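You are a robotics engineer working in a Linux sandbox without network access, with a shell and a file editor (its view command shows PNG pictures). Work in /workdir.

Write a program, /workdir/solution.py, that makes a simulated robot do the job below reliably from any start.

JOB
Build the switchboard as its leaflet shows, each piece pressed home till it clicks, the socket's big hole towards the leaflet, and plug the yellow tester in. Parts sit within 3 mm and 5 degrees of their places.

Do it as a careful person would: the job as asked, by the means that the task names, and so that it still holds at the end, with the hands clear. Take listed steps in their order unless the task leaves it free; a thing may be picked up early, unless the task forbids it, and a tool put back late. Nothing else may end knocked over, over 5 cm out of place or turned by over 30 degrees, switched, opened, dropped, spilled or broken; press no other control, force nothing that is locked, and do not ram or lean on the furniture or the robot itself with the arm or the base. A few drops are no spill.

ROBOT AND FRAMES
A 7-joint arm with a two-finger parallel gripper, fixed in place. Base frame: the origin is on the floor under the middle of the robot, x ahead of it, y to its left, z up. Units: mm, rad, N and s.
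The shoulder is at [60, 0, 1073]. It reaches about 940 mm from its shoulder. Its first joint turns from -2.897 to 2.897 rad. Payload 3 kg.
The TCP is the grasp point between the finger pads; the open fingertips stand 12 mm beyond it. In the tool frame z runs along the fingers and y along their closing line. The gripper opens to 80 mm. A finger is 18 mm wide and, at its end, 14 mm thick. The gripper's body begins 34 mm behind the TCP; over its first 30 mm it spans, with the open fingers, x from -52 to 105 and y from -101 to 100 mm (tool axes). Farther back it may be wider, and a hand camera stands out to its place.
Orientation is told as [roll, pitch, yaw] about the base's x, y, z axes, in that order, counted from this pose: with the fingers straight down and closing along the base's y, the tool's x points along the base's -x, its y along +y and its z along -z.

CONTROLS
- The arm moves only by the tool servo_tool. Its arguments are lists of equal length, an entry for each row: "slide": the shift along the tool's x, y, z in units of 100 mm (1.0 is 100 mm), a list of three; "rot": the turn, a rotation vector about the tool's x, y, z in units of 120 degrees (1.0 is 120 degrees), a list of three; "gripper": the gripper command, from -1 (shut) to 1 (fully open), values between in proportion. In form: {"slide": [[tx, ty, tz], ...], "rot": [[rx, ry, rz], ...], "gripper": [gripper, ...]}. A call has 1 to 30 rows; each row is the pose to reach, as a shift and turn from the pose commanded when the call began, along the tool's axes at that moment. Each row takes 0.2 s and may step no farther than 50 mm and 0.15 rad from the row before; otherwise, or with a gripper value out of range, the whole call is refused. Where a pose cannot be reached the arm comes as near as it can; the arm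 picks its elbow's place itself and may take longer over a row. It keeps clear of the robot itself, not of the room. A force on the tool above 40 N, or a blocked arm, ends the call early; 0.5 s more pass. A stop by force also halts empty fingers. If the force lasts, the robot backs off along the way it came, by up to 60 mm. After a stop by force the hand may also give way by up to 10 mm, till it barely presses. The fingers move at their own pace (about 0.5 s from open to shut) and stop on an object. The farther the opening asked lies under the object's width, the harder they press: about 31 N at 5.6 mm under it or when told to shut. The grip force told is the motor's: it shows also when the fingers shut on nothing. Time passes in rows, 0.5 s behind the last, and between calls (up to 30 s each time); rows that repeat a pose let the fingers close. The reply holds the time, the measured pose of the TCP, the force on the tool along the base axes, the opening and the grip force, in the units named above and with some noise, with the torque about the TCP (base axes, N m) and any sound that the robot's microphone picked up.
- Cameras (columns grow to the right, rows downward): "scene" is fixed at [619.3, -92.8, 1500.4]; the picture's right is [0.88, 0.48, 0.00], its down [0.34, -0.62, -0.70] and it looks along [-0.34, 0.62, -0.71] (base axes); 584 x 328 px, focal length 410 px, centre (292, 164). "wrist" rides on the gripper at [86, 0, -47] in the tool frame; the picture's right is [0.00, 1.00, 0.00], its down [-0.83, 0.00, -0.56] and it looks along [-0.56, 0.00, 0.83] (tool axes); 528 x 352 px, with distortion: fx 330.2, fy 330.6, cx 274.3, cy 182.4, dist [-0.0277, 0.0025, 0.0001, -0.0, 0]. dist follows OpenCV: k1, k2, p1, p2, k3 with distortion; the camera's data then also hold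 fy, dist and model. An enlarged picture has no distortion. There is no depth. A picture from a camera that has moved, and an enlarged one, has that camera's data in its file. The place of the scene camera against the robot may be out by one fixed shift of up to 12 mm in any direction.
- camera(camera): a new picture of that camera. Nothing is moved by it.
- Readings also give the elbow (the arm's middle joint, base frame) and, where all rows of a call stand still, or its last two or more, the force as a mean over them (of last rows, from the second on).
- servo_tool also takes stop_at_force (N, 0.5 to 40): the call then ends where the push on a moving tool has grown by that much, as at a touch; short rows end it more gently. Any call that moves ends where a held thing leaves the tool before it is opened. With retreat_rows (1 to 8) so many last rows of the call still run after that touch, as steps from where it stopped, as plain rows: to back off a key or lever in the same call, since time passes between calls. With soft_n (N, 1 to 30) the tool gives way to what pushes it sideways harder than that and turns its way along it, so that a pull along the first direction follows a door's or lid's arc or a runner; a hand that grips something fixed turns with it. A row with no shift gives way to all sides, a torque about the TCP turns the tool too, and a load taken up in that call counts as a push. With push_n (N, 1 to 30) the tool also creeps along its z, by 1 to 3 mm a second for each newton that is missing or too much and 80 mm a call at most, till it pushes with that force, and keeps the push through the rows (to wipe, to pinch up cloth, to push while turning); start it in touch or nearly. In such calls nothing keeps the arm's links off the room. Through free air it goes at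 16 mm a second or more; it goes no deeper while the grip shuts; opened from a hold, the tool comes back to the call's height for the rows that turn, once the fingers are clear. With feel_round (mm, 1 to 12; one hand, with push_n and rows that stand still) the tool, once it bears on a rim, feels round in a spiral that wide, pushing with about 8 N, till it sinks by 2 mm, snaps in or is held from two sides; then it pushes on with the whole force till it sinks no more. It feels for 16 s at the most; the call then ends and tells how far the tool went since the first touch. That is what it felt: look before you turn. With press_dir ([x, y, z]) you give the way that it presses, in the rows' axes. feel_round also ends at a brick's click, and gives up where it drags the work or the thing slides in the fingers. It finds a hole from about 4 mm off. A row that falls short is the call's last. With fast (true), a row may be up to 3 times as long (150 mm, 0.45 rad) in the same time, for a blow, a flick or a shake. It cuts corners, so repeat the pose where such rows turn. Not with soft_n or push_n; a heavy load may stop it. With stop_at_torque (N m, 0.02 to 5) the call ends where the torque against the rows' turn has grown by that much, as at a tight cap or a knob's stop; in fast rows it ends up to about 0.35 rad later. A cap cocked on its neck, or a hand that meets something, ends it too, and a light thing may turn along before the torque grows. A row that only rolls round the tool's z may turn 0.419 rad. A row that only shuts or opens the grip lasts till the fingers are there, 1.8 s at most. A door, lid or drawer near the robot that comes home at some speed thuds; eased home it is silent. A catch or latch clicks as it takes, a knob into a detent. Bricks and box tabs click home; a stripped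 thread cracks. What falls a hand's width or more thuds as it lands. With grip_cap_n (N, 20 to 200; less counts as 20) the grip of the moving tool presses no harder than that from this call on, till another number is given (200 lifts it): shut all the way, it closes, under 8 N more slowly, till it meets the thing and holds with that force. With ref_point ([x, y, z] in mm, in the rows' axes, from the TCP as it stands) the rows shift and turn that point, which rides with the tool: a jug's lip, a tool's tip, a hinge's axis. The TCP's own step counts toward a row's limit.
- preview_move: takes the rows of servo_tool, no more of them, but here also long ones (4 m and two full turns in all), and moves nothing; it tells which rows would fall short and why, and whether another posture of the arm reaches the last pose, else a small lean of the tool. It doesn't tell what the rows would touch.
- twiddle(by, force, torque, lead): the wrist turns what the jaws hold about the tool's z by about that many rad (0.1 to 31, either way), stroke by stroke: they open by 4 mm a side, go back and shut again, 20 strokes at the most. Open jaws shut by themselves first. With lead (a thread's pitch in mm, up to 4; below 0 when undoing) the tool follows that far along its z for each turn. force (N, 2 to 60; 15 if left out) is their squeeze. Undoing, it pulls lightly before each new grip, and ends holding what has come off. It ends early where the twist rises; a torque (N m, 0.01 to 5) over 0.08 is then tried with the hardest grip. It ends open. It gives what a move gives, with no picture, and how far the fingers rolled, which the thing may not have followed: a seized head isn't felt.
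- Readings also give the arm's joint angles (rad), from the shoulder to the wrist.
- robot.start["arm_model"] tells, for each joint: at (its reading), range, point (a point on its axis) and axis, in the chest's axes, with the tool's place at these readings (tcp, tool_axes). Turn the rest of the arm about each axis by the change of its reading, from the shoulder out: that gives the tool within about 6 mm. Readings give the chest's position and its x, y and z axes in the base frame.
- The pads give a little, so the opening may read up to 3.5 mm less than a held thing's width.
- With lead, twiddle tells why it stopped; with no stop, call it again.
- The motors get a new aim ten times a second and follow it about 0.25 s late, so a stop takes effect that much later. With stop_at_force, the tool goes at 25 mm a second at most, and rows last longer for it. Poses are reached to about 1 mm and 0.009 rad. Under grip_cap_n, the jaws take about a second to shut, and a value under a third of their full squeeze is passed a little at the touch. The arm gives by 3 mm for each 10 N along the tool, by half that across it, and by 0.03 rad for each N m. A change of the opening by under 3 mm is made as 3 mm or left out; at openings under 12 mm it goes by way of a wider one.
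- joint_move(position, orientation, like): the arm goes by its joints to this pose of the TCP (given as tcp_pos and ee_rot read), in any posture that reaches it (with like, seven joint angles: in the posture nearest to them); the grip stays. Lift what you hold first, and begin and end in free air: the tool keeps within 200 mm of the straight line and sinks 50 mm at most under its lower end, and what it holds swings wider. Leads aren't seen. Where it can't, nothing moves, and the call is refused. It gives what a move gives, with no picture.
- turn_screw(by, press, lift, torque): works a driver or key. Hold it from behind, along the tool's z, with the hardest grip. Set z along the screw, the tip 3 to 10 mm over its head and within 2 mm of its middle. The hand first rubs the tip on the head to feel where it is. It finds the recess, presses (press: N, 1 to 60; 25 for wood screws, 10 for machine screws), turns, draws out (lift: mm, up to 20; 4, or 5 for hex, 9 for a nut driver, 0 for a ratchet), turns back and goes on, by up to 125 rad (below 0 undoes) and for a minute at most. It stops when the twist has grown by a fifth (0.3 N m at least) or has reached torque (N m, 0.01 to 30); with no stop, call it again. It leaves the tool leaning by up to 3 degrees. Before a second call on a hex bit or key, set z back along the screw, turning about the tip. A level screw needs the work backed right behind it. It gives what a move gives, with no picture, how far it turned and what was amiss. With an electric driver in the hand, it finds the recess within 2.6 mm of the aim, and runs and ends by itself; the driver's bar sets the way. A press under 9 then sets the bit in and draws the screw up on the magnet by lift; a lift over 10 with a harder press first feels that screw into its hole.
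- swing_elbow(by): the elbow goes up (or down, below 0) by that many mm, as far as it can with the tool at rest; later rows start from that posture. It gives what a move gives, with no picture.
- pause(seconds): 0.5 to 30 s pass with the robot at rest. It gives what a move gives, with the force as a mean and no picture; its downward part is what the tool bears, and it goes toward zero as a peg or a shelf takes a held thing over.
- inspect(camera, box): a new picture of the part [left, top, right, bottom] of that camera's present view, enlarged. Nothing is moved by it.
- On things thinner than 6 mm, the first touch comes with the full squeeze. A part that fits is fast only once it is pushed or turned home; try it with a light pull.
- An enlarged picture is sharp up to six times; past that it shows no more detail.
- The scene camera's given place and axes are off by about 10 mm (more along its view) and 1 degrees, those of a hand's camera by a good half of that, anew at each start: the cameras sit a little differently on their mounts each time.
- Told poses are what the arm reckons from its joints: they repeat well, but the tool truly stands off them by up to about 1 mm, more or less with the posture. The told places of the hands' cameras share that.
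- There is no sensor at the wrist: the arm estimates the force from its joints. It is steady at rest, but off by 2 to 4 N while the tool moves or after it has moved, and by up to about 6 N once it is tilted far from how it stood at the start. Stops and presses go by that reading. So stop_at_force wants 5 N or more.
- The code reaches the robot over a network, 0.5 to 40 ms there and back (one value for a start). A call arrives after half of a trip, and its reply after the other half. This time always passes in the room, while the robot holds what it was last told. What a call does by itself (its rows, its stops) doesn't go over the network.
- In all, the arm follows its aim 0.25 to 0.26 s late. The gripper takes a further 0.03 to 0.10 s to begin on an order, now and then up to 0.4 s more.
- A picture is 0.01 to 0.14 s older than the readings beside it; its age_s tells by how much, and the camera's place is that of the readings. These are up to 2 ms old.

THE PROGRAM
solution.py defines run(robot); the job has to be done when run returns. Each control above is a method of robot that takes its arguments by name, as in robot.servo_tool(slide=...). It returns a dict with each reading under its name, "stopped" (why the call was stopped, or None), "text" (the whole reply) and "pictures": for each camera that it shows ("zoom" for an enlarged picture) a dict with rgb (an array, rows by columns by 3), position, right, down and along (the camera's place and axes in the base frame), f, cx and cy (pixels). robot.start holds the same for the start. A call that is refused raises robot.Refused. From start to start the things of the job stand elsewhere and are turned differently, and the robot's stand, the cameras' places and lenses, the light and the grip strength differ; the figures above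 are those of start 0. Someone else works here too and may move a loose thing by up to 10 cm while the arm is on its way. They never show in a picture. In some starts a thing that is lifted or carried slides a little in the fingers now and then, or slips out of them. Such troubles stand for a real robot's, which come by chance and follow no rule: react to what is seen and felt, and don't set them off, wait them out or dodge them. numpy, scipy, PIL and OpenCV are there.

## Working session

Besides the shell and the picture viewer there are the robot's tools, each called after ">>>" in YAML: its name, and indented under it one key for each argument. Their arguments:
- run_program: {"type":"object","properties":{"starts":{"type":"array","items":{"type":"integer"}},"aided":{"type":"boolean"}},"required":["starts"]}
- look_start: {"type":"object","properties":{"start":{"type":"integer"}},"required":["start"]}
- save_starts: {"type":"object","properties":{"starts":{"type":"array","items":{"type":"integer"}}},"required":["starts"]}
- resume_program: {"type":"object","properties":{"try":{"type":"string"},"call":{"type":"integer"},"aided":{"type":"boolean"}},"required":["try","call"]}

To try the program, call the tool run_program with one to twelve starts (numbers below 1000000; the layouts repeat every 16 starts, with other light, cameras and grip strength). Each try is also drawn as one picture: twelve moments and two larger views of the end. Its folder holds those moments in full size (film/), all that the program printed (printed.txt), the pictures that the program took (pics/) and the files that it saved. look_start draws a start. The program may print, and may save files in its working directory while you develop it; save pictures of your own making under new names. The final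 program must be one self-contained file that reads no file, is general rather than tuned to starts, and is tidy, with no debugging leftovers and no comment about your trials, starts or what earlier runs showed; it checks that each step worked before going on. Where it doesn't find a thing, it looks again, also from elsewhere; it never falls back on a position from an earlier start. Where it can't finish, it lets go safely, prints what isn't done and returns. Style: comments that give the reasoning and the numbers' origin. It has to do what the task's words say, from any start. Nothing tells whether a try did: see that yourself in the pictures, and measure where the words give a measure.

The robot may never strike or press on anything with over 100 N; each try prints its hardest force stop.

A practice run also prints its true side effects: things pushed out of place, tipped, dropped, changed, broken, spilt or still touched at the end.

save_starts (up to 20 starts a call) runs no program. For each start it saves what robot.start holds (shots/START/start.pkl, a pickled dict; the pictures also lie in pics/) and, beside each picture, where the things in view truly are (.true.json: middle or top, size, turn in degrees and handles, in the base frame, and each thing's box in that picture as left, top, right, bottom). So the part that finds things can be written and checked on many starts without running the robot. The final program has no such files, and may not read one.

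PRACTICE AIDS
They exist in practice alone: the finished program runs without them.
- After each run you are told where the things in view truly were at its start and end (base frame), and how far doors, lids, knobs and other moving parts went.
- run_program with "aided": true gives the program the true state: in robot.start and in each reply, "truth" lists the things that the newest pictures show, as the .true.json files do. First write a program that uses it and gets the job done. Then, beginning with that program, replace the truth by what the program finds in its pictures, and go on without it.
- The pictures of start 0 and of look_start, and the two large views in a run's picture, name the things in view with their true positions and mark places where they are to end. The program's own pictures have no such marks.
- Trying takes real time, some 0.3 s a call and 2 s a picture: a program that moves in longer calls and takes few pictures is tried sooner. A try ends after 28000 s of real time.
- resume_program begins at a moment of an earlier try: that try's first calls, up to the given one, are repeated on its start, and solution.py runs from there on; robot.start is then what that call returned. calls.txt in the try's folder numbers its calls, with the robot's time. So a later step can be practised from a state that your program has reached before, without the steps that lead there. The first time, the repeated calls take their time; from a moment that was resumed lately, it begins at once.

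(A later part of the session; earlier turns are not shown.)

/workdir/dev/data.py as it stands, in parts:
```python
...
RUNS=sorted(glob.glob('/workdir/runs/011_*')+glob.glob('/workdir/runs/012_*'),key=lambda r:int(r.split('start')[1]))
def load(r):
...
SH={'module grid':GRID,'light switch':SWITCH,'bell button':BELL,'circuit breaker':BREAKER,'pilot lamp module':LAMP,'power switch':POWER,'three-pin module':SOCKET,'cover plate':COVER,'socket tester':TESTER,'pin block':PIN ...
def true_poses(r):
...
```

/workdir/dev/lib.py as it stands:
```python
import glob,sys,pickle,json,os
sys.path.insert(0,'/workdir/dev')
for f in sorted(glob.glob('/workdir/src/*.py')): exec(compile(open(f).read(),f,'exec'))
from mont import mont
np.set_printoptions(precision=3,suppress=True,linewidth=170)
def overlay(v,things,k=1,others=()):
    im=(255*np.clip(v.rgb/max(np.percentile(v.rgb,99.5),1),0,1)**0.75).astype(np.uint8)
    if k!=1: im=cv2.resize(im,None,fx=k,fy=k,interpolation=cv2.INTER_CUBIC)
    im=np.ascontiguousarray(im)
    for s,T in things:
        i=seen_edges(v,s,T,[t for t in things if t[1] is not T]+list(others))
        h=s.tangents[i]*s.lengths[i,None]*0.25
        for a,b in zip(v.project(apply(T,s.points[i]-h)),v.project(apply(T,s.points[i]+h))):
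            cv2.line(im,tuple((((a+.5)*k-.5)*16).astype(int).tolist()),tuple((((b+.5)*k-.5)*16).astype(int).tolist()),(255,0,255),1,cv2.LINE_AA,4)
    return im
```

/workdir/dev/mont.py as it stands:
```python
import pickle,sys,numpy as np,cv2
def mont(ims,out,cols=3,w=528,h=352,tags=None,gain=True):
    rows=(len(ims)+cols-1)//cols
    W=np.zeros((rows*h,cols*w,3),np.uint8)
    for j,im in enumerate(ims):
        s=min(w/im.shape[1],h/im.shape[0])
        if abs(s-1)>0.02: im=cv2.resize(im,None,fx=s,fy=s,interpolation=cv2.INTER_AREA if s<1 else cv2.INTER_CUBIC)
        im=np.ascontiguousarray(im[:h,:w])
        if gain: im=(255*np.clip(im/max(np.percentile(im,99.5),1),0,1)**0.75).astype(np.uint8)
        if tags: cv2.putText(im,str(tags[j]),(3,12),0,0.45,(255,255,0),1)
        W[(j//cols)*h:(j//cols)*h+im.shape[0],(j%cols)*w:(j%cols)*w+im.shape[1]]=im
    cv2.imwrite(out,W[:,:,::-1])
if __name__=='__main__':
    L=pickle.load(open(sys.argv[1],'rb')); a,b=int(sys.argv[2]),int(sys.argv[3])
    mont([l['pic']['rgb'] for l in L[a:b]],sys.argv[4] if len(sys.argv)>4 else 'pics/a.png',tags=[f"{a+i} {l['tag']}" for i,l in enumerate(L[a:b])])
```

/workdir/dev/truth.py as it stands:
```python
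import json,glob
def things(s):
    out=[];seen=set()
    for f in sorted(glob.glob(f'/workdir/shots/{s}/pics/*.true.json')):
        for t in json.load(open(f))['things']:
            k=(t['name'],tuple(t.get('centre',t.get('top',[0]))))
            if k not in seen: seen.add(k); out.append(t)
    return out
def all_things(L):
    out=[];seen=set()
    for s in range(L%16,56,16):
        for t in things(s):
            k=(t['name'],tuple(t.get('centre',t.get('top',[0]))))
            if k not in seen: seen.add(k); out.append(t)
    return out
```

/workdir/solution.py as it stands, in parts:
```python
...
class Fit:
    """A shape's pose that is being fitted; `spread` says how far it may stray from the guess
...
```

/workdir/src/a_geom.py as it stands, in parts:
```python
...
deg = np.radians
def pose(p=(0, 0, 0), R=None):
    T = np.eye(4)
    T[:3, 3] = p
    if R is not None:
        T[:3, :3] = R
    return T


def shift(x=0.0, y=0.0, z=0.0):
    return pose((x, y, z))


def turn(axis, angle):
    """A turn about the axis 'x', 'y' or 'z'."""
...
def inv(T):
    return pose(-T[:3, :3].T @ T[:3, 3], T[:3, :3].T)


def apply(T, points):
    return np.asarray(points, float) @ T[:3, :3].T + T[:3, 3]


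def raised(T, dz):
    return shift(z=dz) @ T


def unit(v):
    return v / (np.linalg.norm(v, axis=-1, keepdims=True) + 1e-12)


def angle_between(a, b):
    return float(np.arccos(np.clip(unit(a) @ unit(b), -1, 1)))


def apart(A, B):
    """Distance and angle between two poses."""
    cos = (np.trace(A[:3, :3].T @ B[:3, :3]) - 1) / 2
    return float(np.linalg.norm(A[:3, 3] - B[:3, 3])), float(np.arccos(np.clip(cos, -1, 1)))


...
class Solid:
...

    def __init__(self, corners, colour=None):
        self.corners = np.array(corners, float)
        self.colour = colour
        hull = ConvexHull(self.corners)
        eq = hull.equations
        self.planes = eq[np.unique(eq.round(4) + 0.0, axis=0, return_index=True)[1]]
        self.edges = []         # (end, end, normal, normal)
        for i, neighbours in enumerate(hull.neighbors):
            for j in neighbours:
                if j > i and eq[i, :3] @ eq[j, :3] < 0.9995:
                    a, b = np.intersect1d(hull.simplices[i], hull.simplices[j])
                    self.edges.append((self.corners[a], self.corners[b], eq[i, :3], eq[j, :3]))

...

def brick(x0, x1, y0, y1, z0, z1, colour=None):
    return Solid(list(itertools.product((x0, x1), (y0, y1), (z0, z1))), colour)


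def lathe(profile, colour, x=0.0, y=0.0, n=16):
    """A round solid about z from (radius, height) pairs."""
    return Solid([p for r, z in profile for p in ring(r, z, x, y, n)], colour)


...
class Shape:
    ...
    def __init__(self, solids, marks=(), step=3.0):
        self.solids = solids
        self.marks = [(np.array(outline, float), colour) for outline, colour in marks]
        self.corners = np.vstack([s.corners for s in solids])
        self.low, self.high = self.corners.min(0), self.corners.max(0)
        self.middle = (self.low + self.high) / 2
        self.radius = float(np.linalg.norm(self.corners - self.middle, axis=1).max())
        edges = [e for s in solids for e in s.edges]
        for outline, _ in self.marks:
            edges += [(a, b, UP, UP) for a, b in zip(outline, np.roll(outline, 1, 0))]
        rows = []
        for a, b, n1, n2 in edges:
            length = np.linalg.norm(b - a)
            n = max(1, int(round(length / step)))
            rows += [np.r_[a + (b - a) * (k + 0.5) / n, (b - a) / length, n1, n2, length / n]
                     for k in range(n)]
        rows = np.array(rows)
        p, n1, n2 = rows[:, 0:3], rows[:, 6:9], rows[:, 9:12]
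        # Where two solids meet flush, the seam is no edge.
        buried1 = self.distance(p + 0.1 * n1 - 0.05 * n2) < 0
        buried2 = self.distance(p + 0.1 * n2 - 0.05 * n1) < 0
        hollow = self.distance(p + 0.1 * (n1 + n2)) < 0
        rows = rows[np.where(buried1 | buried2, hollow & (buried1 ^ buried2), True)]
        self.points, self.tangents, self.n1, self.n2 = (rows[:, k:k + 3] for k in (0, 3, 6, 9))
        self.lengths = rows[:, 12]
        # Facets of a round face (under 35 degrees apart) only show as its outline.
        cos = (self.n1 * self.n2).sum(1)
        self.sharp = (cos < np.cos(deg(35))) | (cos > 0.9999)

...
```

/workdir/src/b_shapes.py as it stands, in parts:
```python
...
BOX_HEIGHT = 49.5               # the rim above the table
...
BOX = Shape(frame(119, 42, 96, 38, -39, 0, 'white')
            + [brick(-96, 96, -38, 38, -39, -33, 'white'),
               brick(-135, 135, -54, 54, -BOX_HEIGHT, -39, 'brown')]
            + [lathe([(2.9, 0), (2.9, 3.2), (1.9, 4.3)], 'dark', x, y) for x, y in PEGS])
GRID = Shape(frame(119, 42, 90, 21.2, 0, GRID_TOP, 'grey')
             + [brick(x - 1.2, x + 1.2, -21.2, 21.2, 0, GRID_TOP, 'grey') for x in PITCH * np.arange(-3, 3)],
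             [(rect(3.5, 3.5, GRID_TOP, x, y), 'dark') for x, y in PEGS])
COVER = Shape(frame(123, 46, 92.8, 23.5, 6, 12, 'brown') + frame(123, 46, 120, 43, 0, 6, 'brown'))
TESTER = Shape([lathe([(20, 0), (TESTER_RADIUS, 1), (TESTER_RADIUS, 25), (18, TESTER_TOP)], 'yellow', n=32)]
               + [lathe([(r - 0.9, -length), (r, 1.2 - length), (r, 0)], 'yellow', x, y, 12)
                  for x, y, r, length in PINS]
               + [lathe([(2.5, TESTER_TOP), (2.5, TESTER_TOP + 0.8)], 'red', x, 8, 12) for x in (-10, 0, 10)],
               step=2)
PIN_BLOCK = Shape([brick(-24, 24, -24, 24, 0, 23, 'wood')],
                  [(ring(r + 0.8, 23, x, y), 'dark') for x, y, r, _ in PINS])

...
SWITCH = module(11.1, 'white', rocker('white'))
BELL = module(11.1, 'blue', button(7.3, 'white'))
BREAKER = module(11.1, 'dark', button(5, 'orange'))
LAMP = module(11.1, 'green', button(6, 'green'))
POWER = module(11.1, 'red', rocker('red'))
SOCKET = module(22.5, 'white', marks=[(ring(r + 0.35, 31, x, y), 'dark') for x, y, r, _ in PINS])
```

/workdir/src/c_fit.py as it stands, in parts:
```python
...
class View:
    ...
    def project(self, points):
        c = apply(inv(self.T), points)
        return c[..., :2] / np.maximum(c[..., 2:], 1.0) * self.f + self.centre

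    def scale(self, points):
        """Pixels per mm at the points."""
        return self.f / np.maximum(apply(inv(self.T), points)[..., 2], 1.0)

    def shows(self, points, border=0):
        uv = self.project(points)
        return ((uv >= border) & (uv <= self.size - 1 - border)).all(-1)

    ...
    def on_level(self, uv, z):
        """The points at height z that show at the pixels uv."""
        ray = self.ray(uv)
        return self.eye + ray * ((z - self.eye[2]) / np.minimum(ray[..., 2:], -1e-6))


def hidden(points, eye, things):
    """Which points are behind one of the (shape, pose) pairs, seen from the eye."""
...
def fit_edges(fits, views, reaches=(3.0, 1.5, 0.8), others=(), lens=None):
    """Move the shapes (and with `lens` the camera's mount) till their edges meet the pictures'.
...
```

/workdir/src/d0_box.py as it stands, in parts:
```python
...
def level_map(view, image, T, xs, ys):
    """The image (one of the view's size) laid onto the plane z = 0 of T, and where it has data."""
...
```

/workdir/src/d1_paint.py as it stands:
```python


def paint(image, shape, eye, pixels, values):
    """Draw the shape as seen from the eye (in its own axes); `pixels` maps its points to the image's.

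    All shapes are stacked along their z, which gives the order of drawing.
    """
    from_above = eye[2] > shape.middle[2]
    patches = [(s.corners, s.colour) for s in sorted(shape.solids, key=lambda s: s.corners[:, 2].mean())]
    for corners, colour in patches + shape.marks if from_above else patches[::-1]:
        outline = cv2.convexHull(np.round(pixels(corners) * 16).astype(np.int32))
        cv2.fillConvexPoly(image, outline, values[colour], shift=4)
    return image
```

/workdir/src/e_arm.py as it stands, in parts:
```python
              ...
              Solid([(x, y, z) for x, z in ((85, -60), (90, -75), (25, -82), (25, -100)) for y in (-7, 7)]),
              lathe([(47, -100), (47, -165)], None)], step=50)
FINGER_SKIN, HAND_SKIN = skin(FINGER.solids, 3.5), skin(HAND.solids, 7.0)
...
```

View /tmp/a.png

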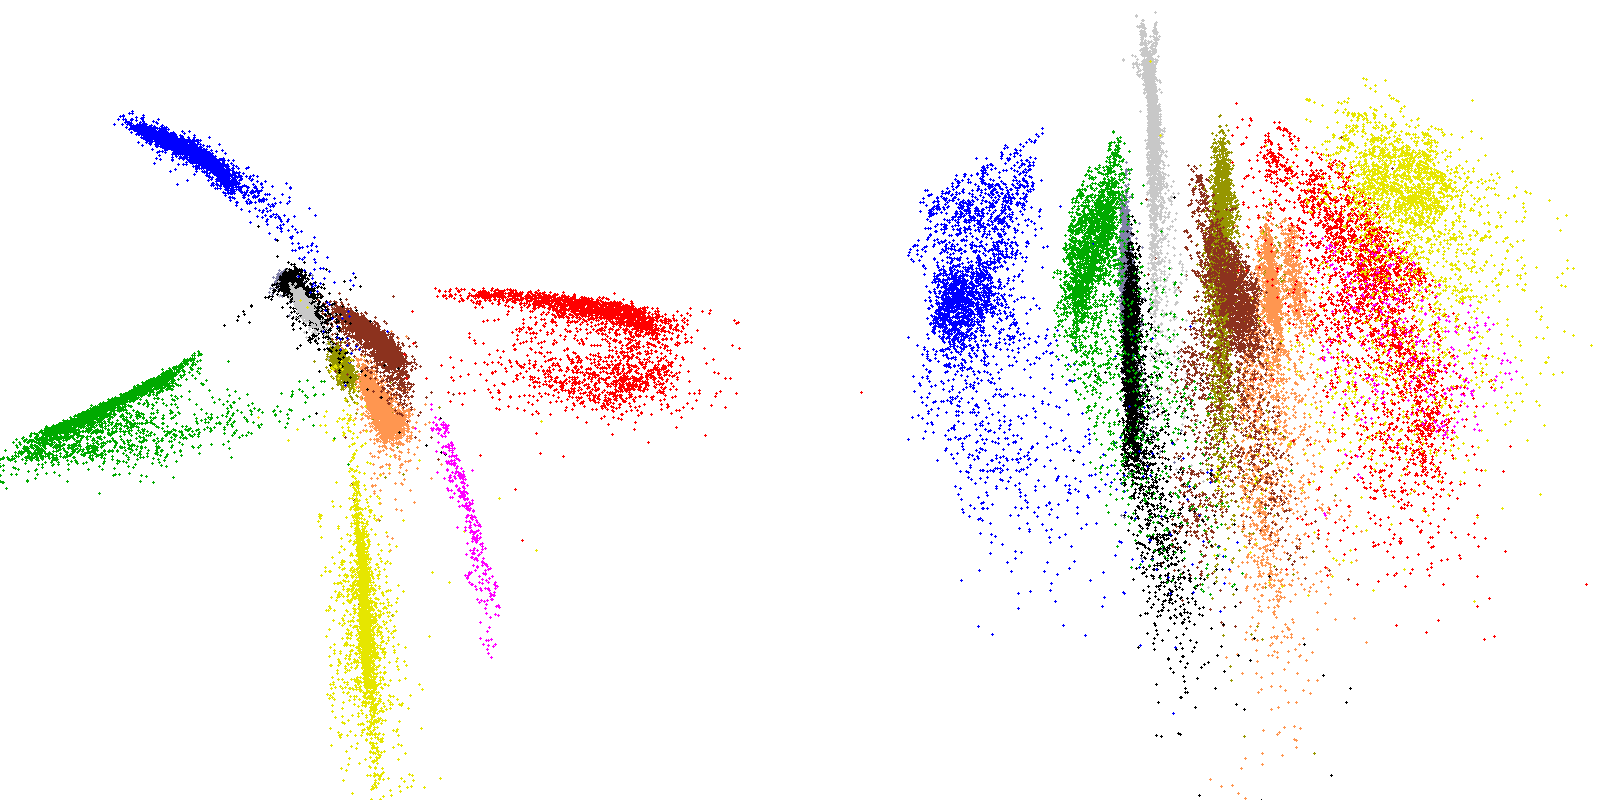

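```bash
cd /workdir; rm src/d1_paint.py; sed -i "s/'grey'/'dark'/g; s/\[(rect(3.5, 3.5, GRID_TOP, x, y), 'dark')/[(rect(3.5, 3.5, GRID_TOP, x, y), 'hole')/; s/\[(ring(r + 0.8, 23, x, y), 'dark')/[(ring(r + 0.8, 23, x, y), 'hole')/;  s/marks=\[(ring(r + 0.35, 31, x, y), 'dark')/marks=[(ring(r + 0.35, 31, x, y), 'hole')/" src/b_shapes.py
cat > src/d1_colour.py <<'E'


# ======================================================================
# Colours
# ======================================================================
# Measured against the box's white: log(R/G), log(B/G), log brightness, and the spreads of
# saturation, hue and brightness. Shade moves the brightness a lot and the hue hardly at all.
MATERIALS = {'table': (0.14, -0.22, -0.75, 0.045, 0.022, 0.55), 'wood': (0.27, -0.36, -0.95, 0.06, 0.03, 0.5),
             'brown': (0.26, -0.14, -0.95, 0.07, 0.035, 0.4), 'dark': (-0.03, 0.055, -1.15, 0.055, 0.025, 0.4),
             'white': (0.004, -0.01, -0.15, 0.03, 0.022, 0.33), 'blue': (-0.37, 0.48, -0.9, 0.19, 0.08, 0.5),
             'green': (-0.58, -0.4, -0.8, 0.22, 0.09, 0.5), 'red': (0.95, -0.12, -0.9, 0.26, 0.13, 0.5),
             'yellow': (0.21, -1.05, -0.6, 0.28, 0.06, 0.5), 'orange': (0.54, -0.66, -1.0, 0.2, 0.08, 0.4)}
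LABEL = {name: k for k, name in enumerate([*MATERIALS, 'hole'])}
NOTHING = 255


def box_white(views, board):
    """The colour of the box's rim in this light and to this camera."""
    spots = apply(board, [(x, y, 0) for x in (-113, -101, 101, 113) for y in (-30, -15, 34)])
    samples = []
    for view in views:
        u, v = view.project(spots[view.shows(spots, 2) & ~hidden(spots, view.eye, view.screens)]).round().astype(int).T
        samples.append(view.smooth[v, u])
    return np.median(np.vstack(samples), axis=0)


def classify(view, white):
    """Note on the view how likely each pixel is to show each material."""
    rgb = view.smooth / white.astype(np.float32)
    log, light = np.log(rgb + 0.03), np.log(rgb.mean(2) + 0.03)
    red, blue = log[..., 0] - log[..., 1], log[..., 2] - log[..., 1]
    odds = []
    for a, b, l, saturation, hue, brightness in MATERIALS.values():
        cos, sin = unit(np.array([a, b])).tolist()
        gap = ((((red - a) * cos + (blue - b) * sin) / saturation) ** 2
               + (((blue - b) * cos - (red - a) * sin) / hue) ** 2 + ((light - l) / brightness) ** 2)
        odds.append((1 + gap / 6) ** -4.5 / np.sqrt(saturation * hue * brightness))    # long tails
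    odds = np.array(odds, np.float32)
    odds /= odds.sum(0)
    # A hole is whatever is much darker than its surroundings.
    hole = np.clip((cv2.dilate(light, np.ones((9, 9))) - light - 0.2) * 2, 0, 1)
    view.odds = np.vstack([odds, np.maximum(hole, odds[LABEL['dark']])[None]])
    view.covered = cv2.dilate(np.uint8(labels(view, view.screens) != NOTHING), np.ones((13, 13))) > 0
    return view


def paint(image, shape, eye, pixels):
    """Draw the shape's labels as seen from the eye; `pixels` maps the shape's points to the image's.

    All shapes are stacked along their z, which gives the order of drawing.
    """
    patches = [(s.corners, s.colour) for s in shape.solids]
    for corners, colour in patches + shape.marks if eye[2] > shape.middle[2] else patches[::-1]:
        outline = cv2.convexHull(np.round(pixels(corners) * 16).clip(-1e6, 1e6).astype(np.int32))
        cv2.fillConvexPoly(image, outline, LABEL[colour], shift=4)
    return image


def labels(view, things):
    """The picture that the (shape, pose) pairs would give, as labels."""
    image = np.full(view.rgb.shape[:2], NOTHING, np.uint8)
    for shape, T in things:
        if (apply(inv(view.T) @ T, shape.corners)[:, 2] > 5).all():
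            paint(image, shape, apply(inv(T), view.eye), lambda points: view.project(apply(T, points)))
    return image


class Evidence:
    """What a view says for each colour, from -1 to 1, once the known things are accounted for."""
    # Strong colours are rarely there by chance, so they count more.
    WEIGHT = np.array([{'blue': 2, 'green': 2, 'red': 2, 'orange': 4}.get(name, 1) for name in LABEL], np.float32)

    def __init__(self, view, known):
        self.view, self.known = view, known
        self.behind = [labels(view, [thing]) for thing in known]
        self.maps = {}

    def of(self, label):
        if label not in self.maps:
            expected = cv2.dilate(np.uint8(np.any([image == label for image in self.behind], axis=0)), np.ones((3, 3)))
            weights = 2 * self.view.odds[label] - 1
            self.maps[label] = np.where(expected, np.minimum(weights, 0), weights) * ~self.view.covered
        return self.maps[label]

    def weigh(self, shape, T):
        """Evidence (mm2) that the shape is at this pose, and the most there could be."""
        image = labels(self.view, [(shape, T)])
        v, u = np.nonzero((image != NOTHING) & ~self.view.covered)
        stride = len(u) // 1500 + 1
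        v, u = v[::stride], u[::stride]
        middle = apply(T, shape.middle)
        front = hidden(self.view.on_level(np.column_stack([u, v]), middle[2]), self.view.eye, self.known)
        v, u = v[~front], u[~front]
        own, area = image[v, u], stride / self.view.scale(middle) ** 2
        total = sum(self.WEIGHT[k] * self.of(k)[v[own == k], u[own == k]].sum() for k in np.unique(own))
        return total * area, self.WEIGHT[own].sum() * area
E
cat > src/d2_find.py <<'E'


# ======================================================================
# Finding loose parts
# ======================================================================
def resting(shape, R):
    """The shape turned by R, its middle over the origin and its lowest corner at height 0."""
    T = R @ pose(-shape.middle)
    return raised(T, -apply(T, shape.corners)[:, 2].min())


def spun(R, step, period=360):
    return [turn('z', angle) @ R for angle in deg(np.arange(0, period, step))]


# A module lies on the edges of its plate and its foot, 86 degrees from upright. The tester's
# pins differ in length by 4.7 mm, so it stands on them 12 degrees aslant.
LYING, ON_PINS = deg(86), turn('x', deg(11.9))
LEVEL, OVERTURNED = np.eye(4), turn('y', np.pi)
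MODULE_TURNS = (spun(LEVEL, 12, 180) + spun(turn('y', LYING), 12) + spun(turn('x', LYING), 15)
                + spun(OVERTURNED, 15, 180))
TURNS = {GRID: spun(LEVEL, 3), COVER: spun(LEVEL, 3, 180), PIN_BLOCK: spun(LEVEL, 10),
         SOCKET: spun(LEVEL, 10) + spun(OVERTURNED, 10, 90)
         + [R for spin in spun(LEVEL, 90) for R in spun(turn('y', LYING) @ spin, 15)],
         TESTER: spun(LEVEL, 20) + spun(ON_PINS, 20) + spun(OVERTURNED, 30)
         + [R for spin in spun(LEVEL, 60) for R in spun(turn('y', deg(25)) @ spin, 45) + spun(turn('y', deg(90)) @ spin, 20)]}
KEY_COLOURS = {GRID: ['dark'], COVER: ['brown'], TESTER: ['yellow'], PIN_BLOCK: ['wood'], SOCKET: ['white'],
               LAMP: ['green'], POWER: ['red'], BELL: ['blue'], SWITCH: ['white'], BREAKER: ['orange', 'dark']}


def seeds(shape, evidence, plane, xs, ys):
    """Points of the plane's raster where the views agree on a patch of the shape's telling colour."""
    cell = xs[1] - xs[0]
    for colour in KEY_COLOURS[shape]:
        total, count = 0.0, 0.5
        for e in evidence:
            flat, valid = level_map(e.view, np.maximum(e.of(LABEL[colour]), 0), plane, xs, ys)
            total, count = total + flat * valid, count + valid
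        patch = cv2.GaussianBlur((total / count).astype(np.float32), (0, 0), shape.radius / 3 / cell)
        size = int(shape.radius * 1.3 / cell) | 1
        i, j = np.nonzero((patch == cv2.dilate(patch, np.ones((size, size)))) & (patch > 0.005))
        for k in np.argsort(-patch[i, j])[:4]:
            yield apply(plane, (xs[j[k]], ys[i[k]], 0))


def matches(shape, evidence, spot, floor):
    """Slide the shape's pictures, one for each way it may lie on the floor, over the views round the spot."""
    cell, slack = (3.0, 25) if shape.radius > 100 else (1.5, 15)
    n = int(shape.radius * 1.25 / cell)
    xs = np.arange(-n - slack, n + slack + 1) * cell
    plane = pose((*spot[:2], floor + 14))
    grid = apply(plane, np.stack([*np.meshgrid(xs[::2], xs[::2]), np.zeros((len(xs[::2]),) * 2)], -1))
    used = sorted({LABEL[s.colour] for s in shape.solids} | {LABEL[colour] for _, colour in shape.marks})
    windows = []
    for e in evidence:
        if e.view.shows(plane[:3, 3], -shape.radius / 2):
            front = hidden(grid.reshape(-1, 3), e.view.eye, e.known).reshape(grid.shape[:2])
            flats = [level_map(e.view, e.of(k), plane, xs, xs) for k in used]
            shown = flats[0][1] & ~front.repeat(2, 0).repeat(2, 1)[:len(xs), :len(xs)]
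            window = np.dstack([flat * shown for flat, _ in flats]).astype(np.float32)
            windows.append((np.maximum(window, 0).sum(), e.view.eye - plane[:3, 3], window))
    found = []
    for R in TURNS.get(shape, MODULE_TURNS) if windows else ():
        T = raised(resting(shape, R), -14)
        score = 0.0
        for _, eye, window in sorted(windows, key=lambda w: -w[0])[:4]:
            def pixels(points):
                p = apply(T, points)
                return (eye + (p - eye) * eye[2] / (eye[2] - p[:, 2:]))[:, :2] / cell + n
            image = paint(np.full((2 * n + 1,) * 2, NOTHING, np.uint8), shape, apply(inv(T), eye), pixels)
            template = (image[..., None] == used) * Evidence.WEIGHT[used]
            score = score + cv2.matchTemplate(window, template, cv2.TM_CCORR)
        i, j = np.unravel_index(score.argmax(), score.shape)
        found.append((score[i, j], plane @ shift((j - slack) * cell, (i - slack) * cell) @ T))
    return found


class Sighting:
    """A pose fitted to the views' edges, and how well colours and edges bear it out."""

    def __init__(self, shape, guess, evidence, spread, reaches=(4, 2, 1)):
        middle = apply(guess, shape.middle)
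        evidence = [e for e in evidence if e.view.shows(middle, -shape.radius * e.view.scale(middle) / 2)]
        fit = Fit(shape, guess, spread)
        if evidence:
            fit_edges([fit], [e.view for e in evidence], reaches, evidence[0].known)
        self.T, self.support = fit.T, fit.support
        self.weight, self.area = np.sum([(0, 0)] + [e.weigh(shape, fit.T) for e in evidence], axis=0)
        self.share = self.weight / (self.area + 100)
        self.score = self.weight * (0.5 + self.support)

    @property
    def sound(self):
        return self.share > 0.3 and self.support > 0.2


def find_part(shape, evidence, spots, floor):
    """The best sighting of the shape resting on the floor near one of the spots, or None."""
    guesses = sorted((m for spot in spots for m in matches(shape, evidence, spot, floor)), key=lambda m: -m[0])
    tried = []
    for score, T in guesses:
        if len(tried) < 6 and score > 0.7 * guesses[0][0] and all(
                apart(T, other)[0] > 20 or apart(T, other)[1] > 0.3 for other in tried):
            tried.append(T)
    sightings = [Sighting(shape, T, evidence, (8, 8, 5, 0.15, 0.15, 0.2)) for T in tried]
    return max(sightings, key=lambda s: s.score, default=None)
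E
python - <<'E'
p='/workdir/src/a_geom.py'
s=open(p).read()
s=s.replace("        self.solids = solids\n","        self.solids = sorted(solids, key=lambda solid: solid.corners[:, 2].mean())\n").replace("def __init__(self, corners, colour=None)","def __init__(self, corners, colour='white')").replace("z0, z1, colour=None)","z0, z1, colour='white')")
open(p,'w').write(s)
p='/workdir/src/e_arm.py'
s=open(p).read()
s=s.replace("lathe([(47, -100), (47, -165)], None)","lathe([(47, -100), (47, -165)], 'white')")
open(p,'w').write(s)
E
cat > dev/t_find.py <<'E'
from data import *
import time
NM={v:k for k,v in SH.items()}
sel=[int(a) for a in sys.argv[1:]]
for r in RUNS:
    n,views,B,lens=load(r)
    if sel and n not in sel: continue
    t0=time.time(); W=box_white(views,B)
    for v in views: classify(v,W)
    table=raised(B,-BOX_HEIGHT); known=[(BOX,B)]; tr=true_poses(r); line=f'{n}: '
    for shape in (GRID,COVER,TESTER,PIN_BLOCK,SOCKET,LAMP,POWER,BELL,SWITCH,SWITCH,BREAKER):
        ev=[Evidence(v,list(known)) for v in views]
        sp=list(seeds(shape,ev,raised(table,16),np.arange(-285,420,3.),np.arange(-340,160,3.)))
        s=find_part(shape,ev,sp,table[2,3])
        errs=[(np.linalg.norm(apply(T,shape.middle)-apply(s.T,shape.middle)),min(np.degrees(apart(T@turn('z',a),s.T)[1]) for a in ((0,) if shape in (GRID,SOCKET,TESTER,PIN_BLOCK) else (0,np.pi)))) for nm,T,_ in tr if SH[nm] is shape]
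        e=min(errs) if errs else (0,0)
        line+=f'{NM[shape][:4]} {s.share:.2f}/{s.support:.2f}'+(f' **{e[0]:.0f}mm {e[1]:.0f}d** ' if e[0]>3 or e[1]>6 else ' ')
        known.append((shape,s.T))
    print(line,round(time.time()-t0))
    pickle.dump([(NM.get(s,'box'),T) for s,T in known],open(r+'/found.pkl','wb'))
E
python dev/t_find.py 0 1 2 3
```

```text
0: modu 0.68/0.24 **11mm 1d** cove 0.68/0.49 sock 0.74/0.44 pin  0.72/0.68 thre 0.80/0.70 pilo 0.80/0.54 powe 0.74/0.52 bell 0.79/0.55 ligh 0.60/0.56 ligh 0.59/0.48 circ 0.61/0.44  14
1: modu 0.69/0.17 **17mm 180d** cove 0.76/0.33 sock 0.70/0.37 **1mm 10d** pin  0.65/0.50 thre 0.74/0.51 pilo 0.64/0.47 powe 0.74/0.48 bell 0.66/0.45 ligh 0.66/0.40 ligh 0.67/0.40 circ 0.47/0.39  15
2: modu 0.63/0.31 **11mm 180d** cove 0.77/0.48 sock 0.74/0.40 **1mm 96d** pin  0.75/0.64 thre 0.71/0.73 pilo 0.67/0.41 powe 0.71/0.38 bell 0.60/0.55 ligh 0.58/0.49 ligh 0.69/0.44 circ 0.46/0.37  15
3: modu 0.72/0.32 **11mm 2d** cove 0.75/0.52 sock 0.70/0.38 **1mm 20d** pin  0.75/0.61 thre 0.79/0.66 pilo 0.73/0.52 powe 0.73/0.53 bell 0.71/0.50 ligh 0.67/0.47 ligh 0.55/0.45 circ 0.52/0.45  17
```

```bash
cd /workdir; python - <<'E'
p='/workdir/src/d2_find.py'
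s=open(p).read()
s=s.replace('''        for k in np.argsort(-patch[i, j])[:4]:
            yield apply(plane, (xs[j[k]], ys[i[k]], 0))
''','''        for k in np.argsort(-patch[i, j])[:4]:
            if patch[i[k], j[k]] > 0.35 * patch.max():
                yield apply(plane, (xs[j[k]], ys[i[k]], 0))
''')
s=s.replace('''    cell, slack = (3.0, 25) if shape.radius > 100 else (1.5, 15)
''','''    cell, slack, half_height = (3.0, 25, shape.middle[2]) if shape in (GRID, COVER) else (2.0, 11, 14)
''').replace("floor + 14)","floor + half_height)").replace("resting(shape, R), -14)","resting(shape, R), -half_height)")
s=s.replace('''    sightings = [Sighting(shape, T, evidence, (8, 8, 5, 0.15, 0.15, 0.2)) for T in tried]
    return max(sightings, key=lambda s: s.score, default=None)
''','''    best = max((Sighting(shape, T, evidence) for T in tried), key=lambda s: s.score, default=None)
    return best and best_spin(shape, best, evidence)


def best_spin(shape, sighting, evidence):
    """Only small features tell how a part is spun about its own axis, so each spin gets its own fit."""
    spins = spun(LEVEL, {TESTER: 24, SOCKET: 90, PIN_BLOCK: 90}.get(shape, 180))[1:]
    return max([sighting] + [Sighting(shape, sighting.T @ spin, evidence, reaches=(2.5, 1.5, 1)) for spin in spins],
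               key=lambda s: s.score)
''')
s=s.replace("def __init__(self, shape, guess, evidence, spread, reaches=(4, 2, 1)):","def __init__(self, shape, guess, evidence, spread=(8, 8, 5, 0.15, 0.15, 0.2), reaches=(4, 2, 1)):")
s=s.replace("        fit = Fit(shape, guess, spread)\n        if evidence","        evidence = sorted(evidence, key=lambda e: -e.view.scale(middle))[:5]\n        fit = Fit(shape, guess, spread)\n        if evidence")
s=s.replace('''TESTER: spun(LEVEL, 20) + spun(ON_PINS, 20) + spun(OVERTURNED, 30)
         + [R for spin in spun(LEVEL, 60) for R in spun(turn('y', deg(25)) @ spin, 45) + spun(turn('y', deg(90)) @ spin, 20)]}''','''TESTER: spun(LEVEL, 30) + spun(ON_PINS, 30) + spun(OVERTURNED, 60) + spun(turn('y', deg(28)), 30)
         + [R for spin in spun(LEVEL, 90) for R in spun(turn('y', deg(90)) @ spin, 20)]}''')
open(p,'w').write(s)
E
sed -i 's/s=find_part(shape,ev,sp,table\[2,3\])/s=find_part(shape,ev,sp,table[2,3]+{GRID:14,COVER:4}.get(shape,0))/' dev/t_find.py
export OMP_NUM_THREADS=1 OPENBLAS_NUM_THREADS=1; python dev/t_find.py 0 1 2 3 4 5 6 7 > /tmp/o1 & python dev/t_find.py 24 25 26 27 28 29 30 31 > /tmp/o2; wait; cat /tmp/o1 /tmp/o2
```

```text
0: modu 0.84/0.69 cove 0.66/0.50 sock 0.76/0.39 **1mm 10d** pin  0.73/0.68 thre 0.79/0.72 pilo 0.76/0.59 powe 0.74/0.52 bell 0.79/0.56 ligh 0.60/0.56 ligh 0.60/0.49 circ 0.61/0.44  11
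1: modu 0.88/0.44 cove 0.69/0.30 **4mm 5d** sock 0.73/0.42 pin  0.66/0.45 thre 0.73/0.52 pilo 0.62/0.49 powe 0.74/0.48 bell 0.63/0.47 ligh 0.66/0.40 ligh 0.67/0.40 circ 0.47/0.41  11
2: modu 0.75/0.60 cove 0.81/0.47 sock 0.78/0.44 **1mm 116d** pin  0.76/0.63 thre 0.68/0.76 pilo 0.67/0.41 powe 0.71/0.39 bell 0.61/0.55 ligh 0.57/0.54 ligh 0.71/0.45 circ 0.47/0.38  12
3: modu 0.85/0.68 cove 0.67/0.30 **5mm 5d** sock 0.67/0.30 **1mm 122d** pin  0.74/0.67 thre 0.76/0.72 pilo 0.71/0.54 powe 0.73/0.53 bell 0.72/0.52 ligh 0.65/0.52 ligh 0.55/0.45 circ 0.54/0.46  12
4: modu 0.85/0.47 cove 0.80/0.43 sock 0.80/0.40 pin  0.38/0.09 thre 0.70/0.47 pilo 0.65/0.38 powe 0.70/0.42 bell 0.68/0.51 ligh 0.73/0.38 ligh 0.57/0.47 circ 0.37/0.39  12
5: modu 0.81/0.53 cove 0.76/0.51 sock 0.75/0.26 **1mm 14d** pin  0.72/0.54 thre 0.66/0.50 pilo 0.71/0.51 powe 0.61/0.47 bell 0.68/0.44 ligh 0.57/0.37 ligh 0.44/0.47 circ 0.40/0.47  13
6: modu 0.84/0.43 cove 0.77/0.43 sock 0.76/0.38 pin  0.26/0.14 **289mm 114d** thre 0.58/0.45 pilo 0.68/0.43 powe 0.64/0.39 bell 0.79/0.42 ligh 0.69/0.43 ligh 0.62/0.41 circ 0.52/0.31  11
7: modu 0.51/0.30 **9mm 180d** cove 0.52/0.39 sock 0.89/0.35 pin  0.55/0.55 thre 0.64/0.58 pilo 0.61/0.45 powe 0.59/0.44 bell 0.56/0.44 ligh 0.49/0.45 ligh 0.31/0.45 circ 0.46/0.37  12
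24: modu 0.85/0.46 cove 0.78/0.49 sock 0.83/0.14 **11mm 123d** pin  0.81/0.53 thre 0.63/0.52 pilo 0.73/0.45 powe 0.71/0.43 bell 0.69/0.40 ligh 0.70/0.43 ligh 0.60/0.36 circ 0.56/0.33  12
25: modu 0.89/0.57 cove 0.85/0.48 sock 0.63/0.17 **13mm 92d** pin  0.74/0.66 thre 0.75/0.62 pilo 0.74/0.53 powe 0.74/0.46 bell 0.75/0.50 ligh 0.78/0.52 ligh 0.57/0.45 circ 0.35/0.34  11
26: modu 0.80/0.41 **4mm 1d** cove 0.72/0.37 **4mm 0d** sock 0.78/0.36 pin  0.26/0.34 thre 0.75/0.43 pilo 0.67/0.52 powe 0.76/0.51 bell 0.70/0.40 ligh 0.54/0.43 ligh 0.67/0.53 circ 0.45/0.34  11
27: modu 0.56/0.37 **9mm 0d** cove 0.53/0.36 **5mm 5d** sock 0.81/0.22 **12mm 173d** pin  0.78/0.56 thre 0.65/0.54 pilo 0.56/0.45 powe 0.66/0.45 bell 0.57/0.62 ligh 0.49/0.47 ligh 0.36/0.43 circ 0.26/0.42  13
28: modu 0.67/0.61 cove 0.60/0.30 **4mm 5d** sock 0.82/0.46 pin  0.47/0.44 thre 0.65/0.64 pilo 0.55/0.42 powe 0.66/0.54 bell 0.61/0.52 ligh 0.53/0.52 ligh 0.54/0.43 circ 0.34/0.42  12
29: modu 0.86/0.62 cove 0.81/0.49 sock 0.82/0.47 pin  0.25/0.10 thre 0.64/0.73 pilo 0.71/0.59 powe 0.70/0.48 bell 0.69/0.56 ligh 0.58/0.48 ligh 0.55/0.55 circ 0.53/0.46  12
30: modu 0.81/0.55 cove 0.75/0.51 sock 0.88/0.39 pin  0.71/0.62 thre 0.71/0.63 pilo 0.69/0.50 powe 0.84/0.47 bell 0.62/0.51 ligh 0.69/0.53 ligh 0.71/0.51 circ 0.34/0.45  12
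31: modu 0.83/0.51 cove 0.58/0.34 **4mm 5d** sock 0.83/0.38 pin  0.73/0.54 thre 0.75/0.50 pilo 0.73/0.54 powe 0.73/0.50 bell 0.61/0.48 ligh 0.69/0.45 ligh 0.52/0.46 circ 0.56/0.46  12
```

```bash
cd /workdir; cat >> dev/lib.py <<'E'
PAL=np.array([(150,150,0),(255,150,80),(140,50,30),(30,30,30),(255,255,255),(0,0,255),(0,200,0),(255,0,0),(255,255,0),(255,0,255)],np.float32)
def classes(v): return np.einsum('kij,kc->ijc',v.odds[:10],PAL).astype(np.uint8)
def crop(v,things,p,r=45,size=220,others=()):
    im=overlay(v,things,3,others); c=(v.project(np.array(p))+.5)*3; h=r*float(v.scale(np.array(p)))*3
    M=np.array([[size/2/h,0,size/2-c[0]*size/2/h],[0,size/2/h,size/2-c[1]*size/2/h]])
    return cv2.warpAffine(im,M,(size,size),flags=cv2.INTER_LINEAR)
E
cat > /tmp/t.py <<'E'
import sys; sys.path.insert(0,'/workdir/dev')
from data import *
ims=[]
for r in (RUNS[7],RUNS[11]):
    n,views,B,lens=load(r); W=box_white(views,B); print(W)
    for k in (0,4): classify(views[k],W); ims+=[views[k].rgb,classes(views[k])]
mont(ims,'/tmp/a.png',cols=4,w=440,h=294,gain=False)
ims=[]
for r in (RUNS[2],RUNS[3],RUNS[8],RUNS[9],RUNS[11]):
    n,views,B,lens=load(r); T=dict(pickle.load(open(r+'/found.pkl','rb')))['socket tester']; p=apply(T,TESTER.middle)
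    vs=sorted([v for v in views if v.shows(p)],key=lambda v:-v.scale(p))
    ims+=([crop(v,[(TESTER,T)],p) for v in vs]+[np.zeros((220,220,3),np.uint8)]*6)[:6]
mont(ims,'/tmp/b.png',cols=6,w=220,h=220,gain=False)
E
python /tmp/t.py
```

```text
[129.5   126.471 123.503]
[200.097 191.377 174.291]
```

View /tmp/a.png

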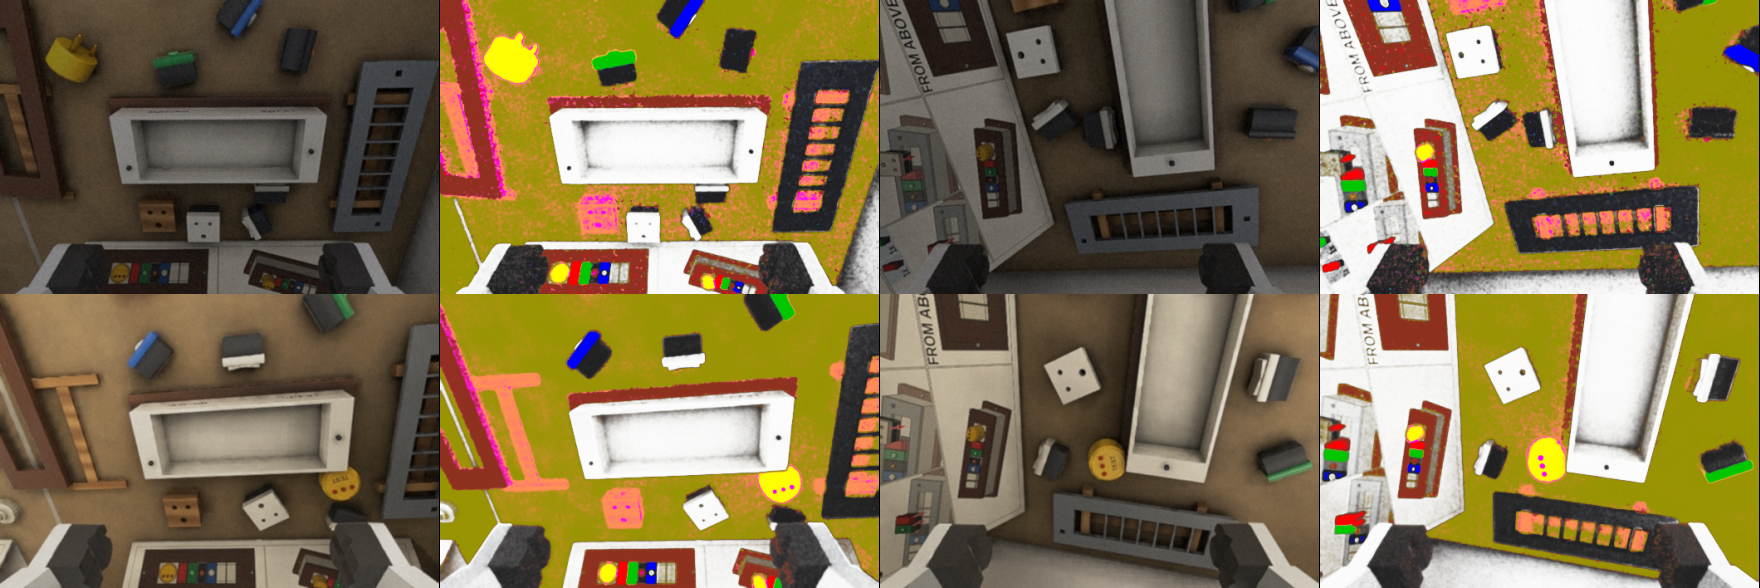

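View /tmp/b.png

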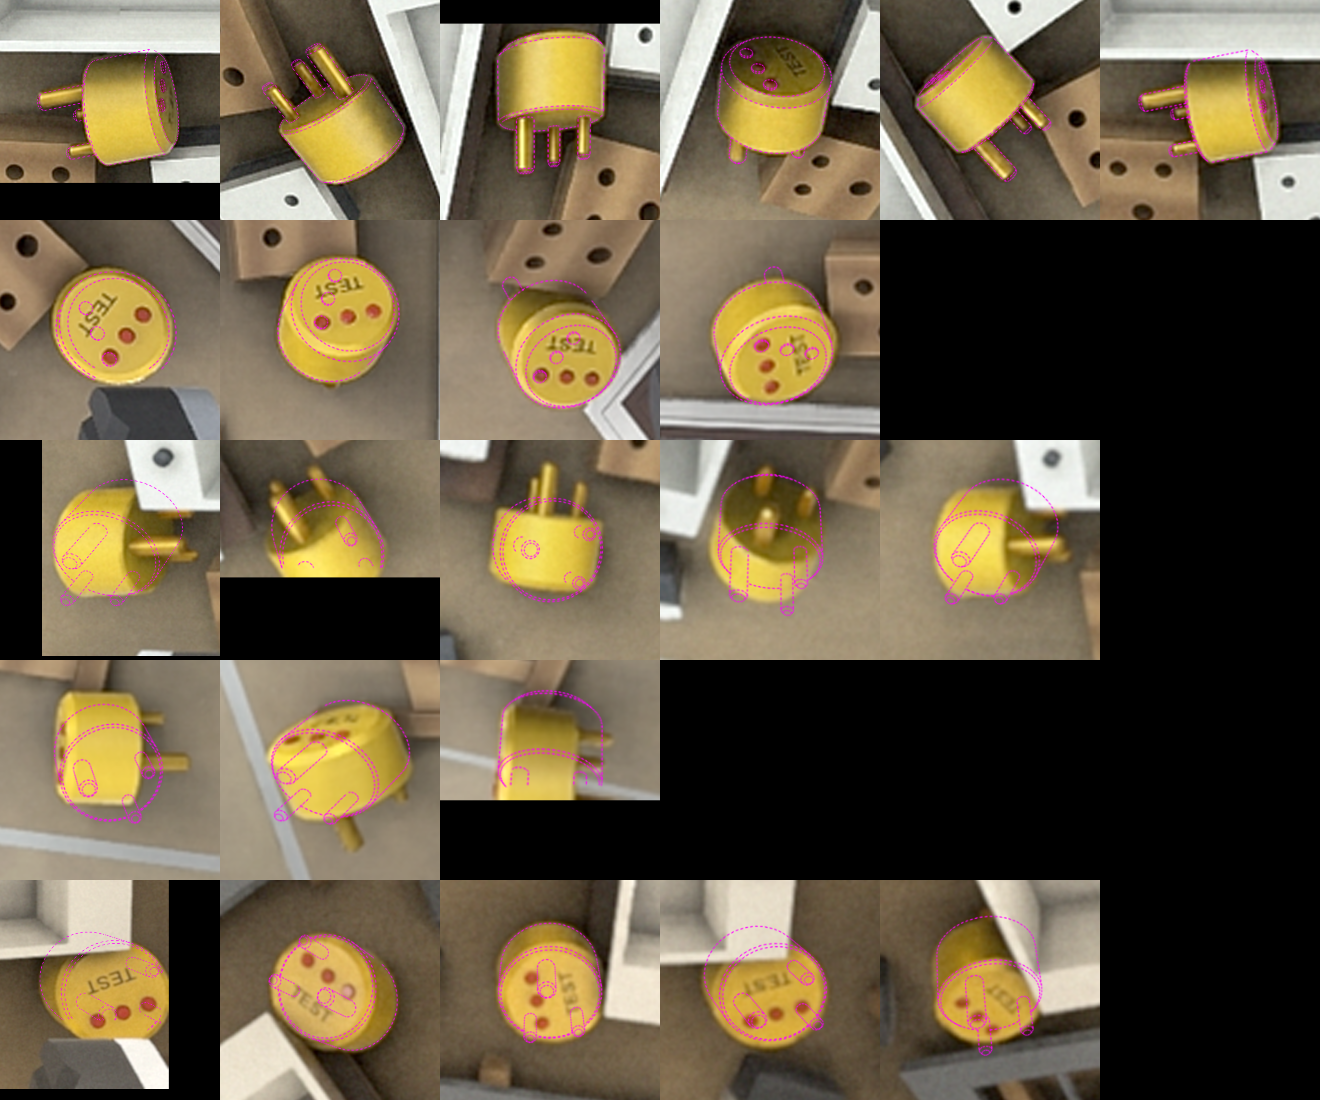

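```bash
cd /workdir; python - <<'E'
p='/workdir/src/d1_colour.py'
s=open(p).read()
s=s.replace("LABEL = {name: k for k, name in enumerate([*MATERIALS, 'hole'])}","""# Small features take on some of the colour round them.
BLENDS = {'brass': ('yellow', 'orange', 'wood'), 'glass': ('red', 'orange')}
LABEL = {name: k for k, name in enumerate([*MATERIALS, *BLENDS, 'hole'])}""")
s=s.replace("""    view.odds = np.vstack([odds, np.maximum(hole, odds[LABEL['dark']])[None]])
""","""    blends = [sum(odds[LABEL[name]] for name in names) for names in BLENDS.values()]
    view.odds = [*odds, *blends, np.maximum(hole, odds[LABEL['dark']])]
""")
s=s.replace("{'blue': 2, 'green': 2, 'red': 2, 'orange': 4}.get(name, 1) for name in LABEL], np.float32)","{'blue': 2, 'green': 2, 'red': 2, 'orange': 4, 'glass': 4}.get(name, 1) for name in LABEL],\n                      np.float32)")
open(p,'w').write(s)
p='/workdir/src/b_shapes.py'
s=open(p).read()
s=s.replace("(r, 0)], 'yellow', x, y, 12)","(r, 0)], 'brass', x, y, 12)").replace("'red', x, 8, 12)","'glass', x, 8, 12)")
open(p,'w').write(s)
p='/workdir/src/d2_find.py'
s=open(p).read()
s=s.replace("self.score = self.weight * (0.5 + self.support)","self.score = self.weight * self.support")
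s=s.replace('''        if len(tried) < 6 and score > 0.7 * guesses[0][0] and all(
                apart(T, other)[0] > 20 or apart(T, other)[1] > 0.3 for other in tried):
            tried.append(T)
''','''        if len(tried) < 8 and score > 0.7 * guesses[0][0] and not any(alike(shape, T, other) for other in tried):
            tried.append(T)
    if shape is COVER:      # it may hang off its rest at either end or side
        tried = [T @ turn(axis, angle) for T in tried[:2] for axis, angle in
                 (('x', 0), ('x', 0.07), ('x', -0.07), ('y', 0.04), ('y', -0.04))]
''')
s=s.replace('''def find_part(''','''def alike(shape, A, B):
    """Whether two poses are one, but for the spin of a round part."""
    distance, angle = apart(A, B)
    return distance < 20 and (angle_between(A[:3, 2], B[:3, 2]) < 0.17 if shape is TESTER else angle < 0.3)


def find_part(''')
open(p,'w').write(s)
E
sed -i 's/v.odds\[:10\]/np.array(v.odds[:10])/' dev/lib.py
python dev/t_find.py 0 1 2 3 4 5 6 7 > /tmp/o1 & python dev/t_find.py 24 25 26 27 28 29 30 31 > /tmp/o2; wait; cat /tmp/o1 /tmp/o2 | sed 's/ pin .*\*\*.*thre/ PIN thre/; s/ pin  [0-9./]*//; s/thre .*circ/circ/'
cat > /tmp/t.py <<'E'
import sys; sys.path.insert(0,'/workdir/dev')
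from data import *
ims=[];tags=[]
for r in RUNS:
    n,views,B,lens=load(r); T=dict(pickle.load(open(r+'/found.pkl','rb')))['socket tester']; p=apply(T,TESTER.middle)
    vs=sorted([v for v in views if v.shows(p,20)],key=lambda v:-v.scale(p))
    ims+=([crop(v,[(TESTER,T)],p,35,200) for v in vs]+[np.zeros((220,220,3),np.uint8)]*6)[:2]; tags+=[n,n]
mont(ims,'/tmp/b.png',cols=8,w=200,h=200,gain=False,tags=tags)
E
python /tmp/t.py
```

```text
0: modu 0.84/0.69 cove 0.66/0.50 sock 0.83/0.39 circ 0.61/0.44  11
1: modu 0.88/0.44 cove 0.69/0.30 **4mm 5d** sock 0.77/0.43 circ 0.47/0.41  11
2: modu 0.75/0.60 cove 0.81/0.47 sock 0.87/0.45 **1mm 116d** circ 0.47/0.38  12
3: modu 0.85/0.68 cove 0.75/0.52 sock 0.81/0.25 **3mm 180d** circ 0.54/0.46  11
4: modu 0.85/0.47 cove 0.80/0.43 sock 0.91/0.40 circ 0.37/0.39  11
5: modu 0.81/0.53 cove 0.76/0.51 sock 0.81/0.35 circ 0.40/0.47  11
6: modu 0.84/0.43 cove 0.77/0.43 sock 0.89/0.39 PIN circ 0.52/0.31  10
7: modu 0.51/0.30 **9mm 180d** cove 0.52/0.39 sock 0.93/0.35 circ 0.46/0.37  12
24: modu 0.85/0.46 cove 0.78/0.48 sock 0.96/0.34 **0mm 24d** circ 0.56/0.33  12
25: modu 0.89/0.57 cove 0.85/0.48 sock 0.72/0.30 **18mm 176d** circ 0.35/0.34  11
26: modu 0.80/0.41 **4mm 1d** cove 0.73/0.38 **4mm 0d** sock 0.86/0.36 circ 0.45/0.34  11
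27: modu 0.56/0.37 **9mm 180d** cove 0.53/0.36 **5mm 5d** sock 0.80/0.42 circ 0.26/0.42  12
28: modu 0.67/0.61 cove 0.66/0.49 sock 0.90/0.46 circ 0.34/0.42  11
29: modu 0.86/0.62 cove 0.81/0.49 sock 0.91/0.47 circ 0.53/0.46  10
30: modu 0.81/0.55 cove 0.75/0.51 sock 0.89/0.39 circ 0.34/0.45  11
31: modu 0.83/0.51 cove 0.58/0.34 **4mm 5d** sock 0.88/0.38 circ 0.56/0.46  11
```

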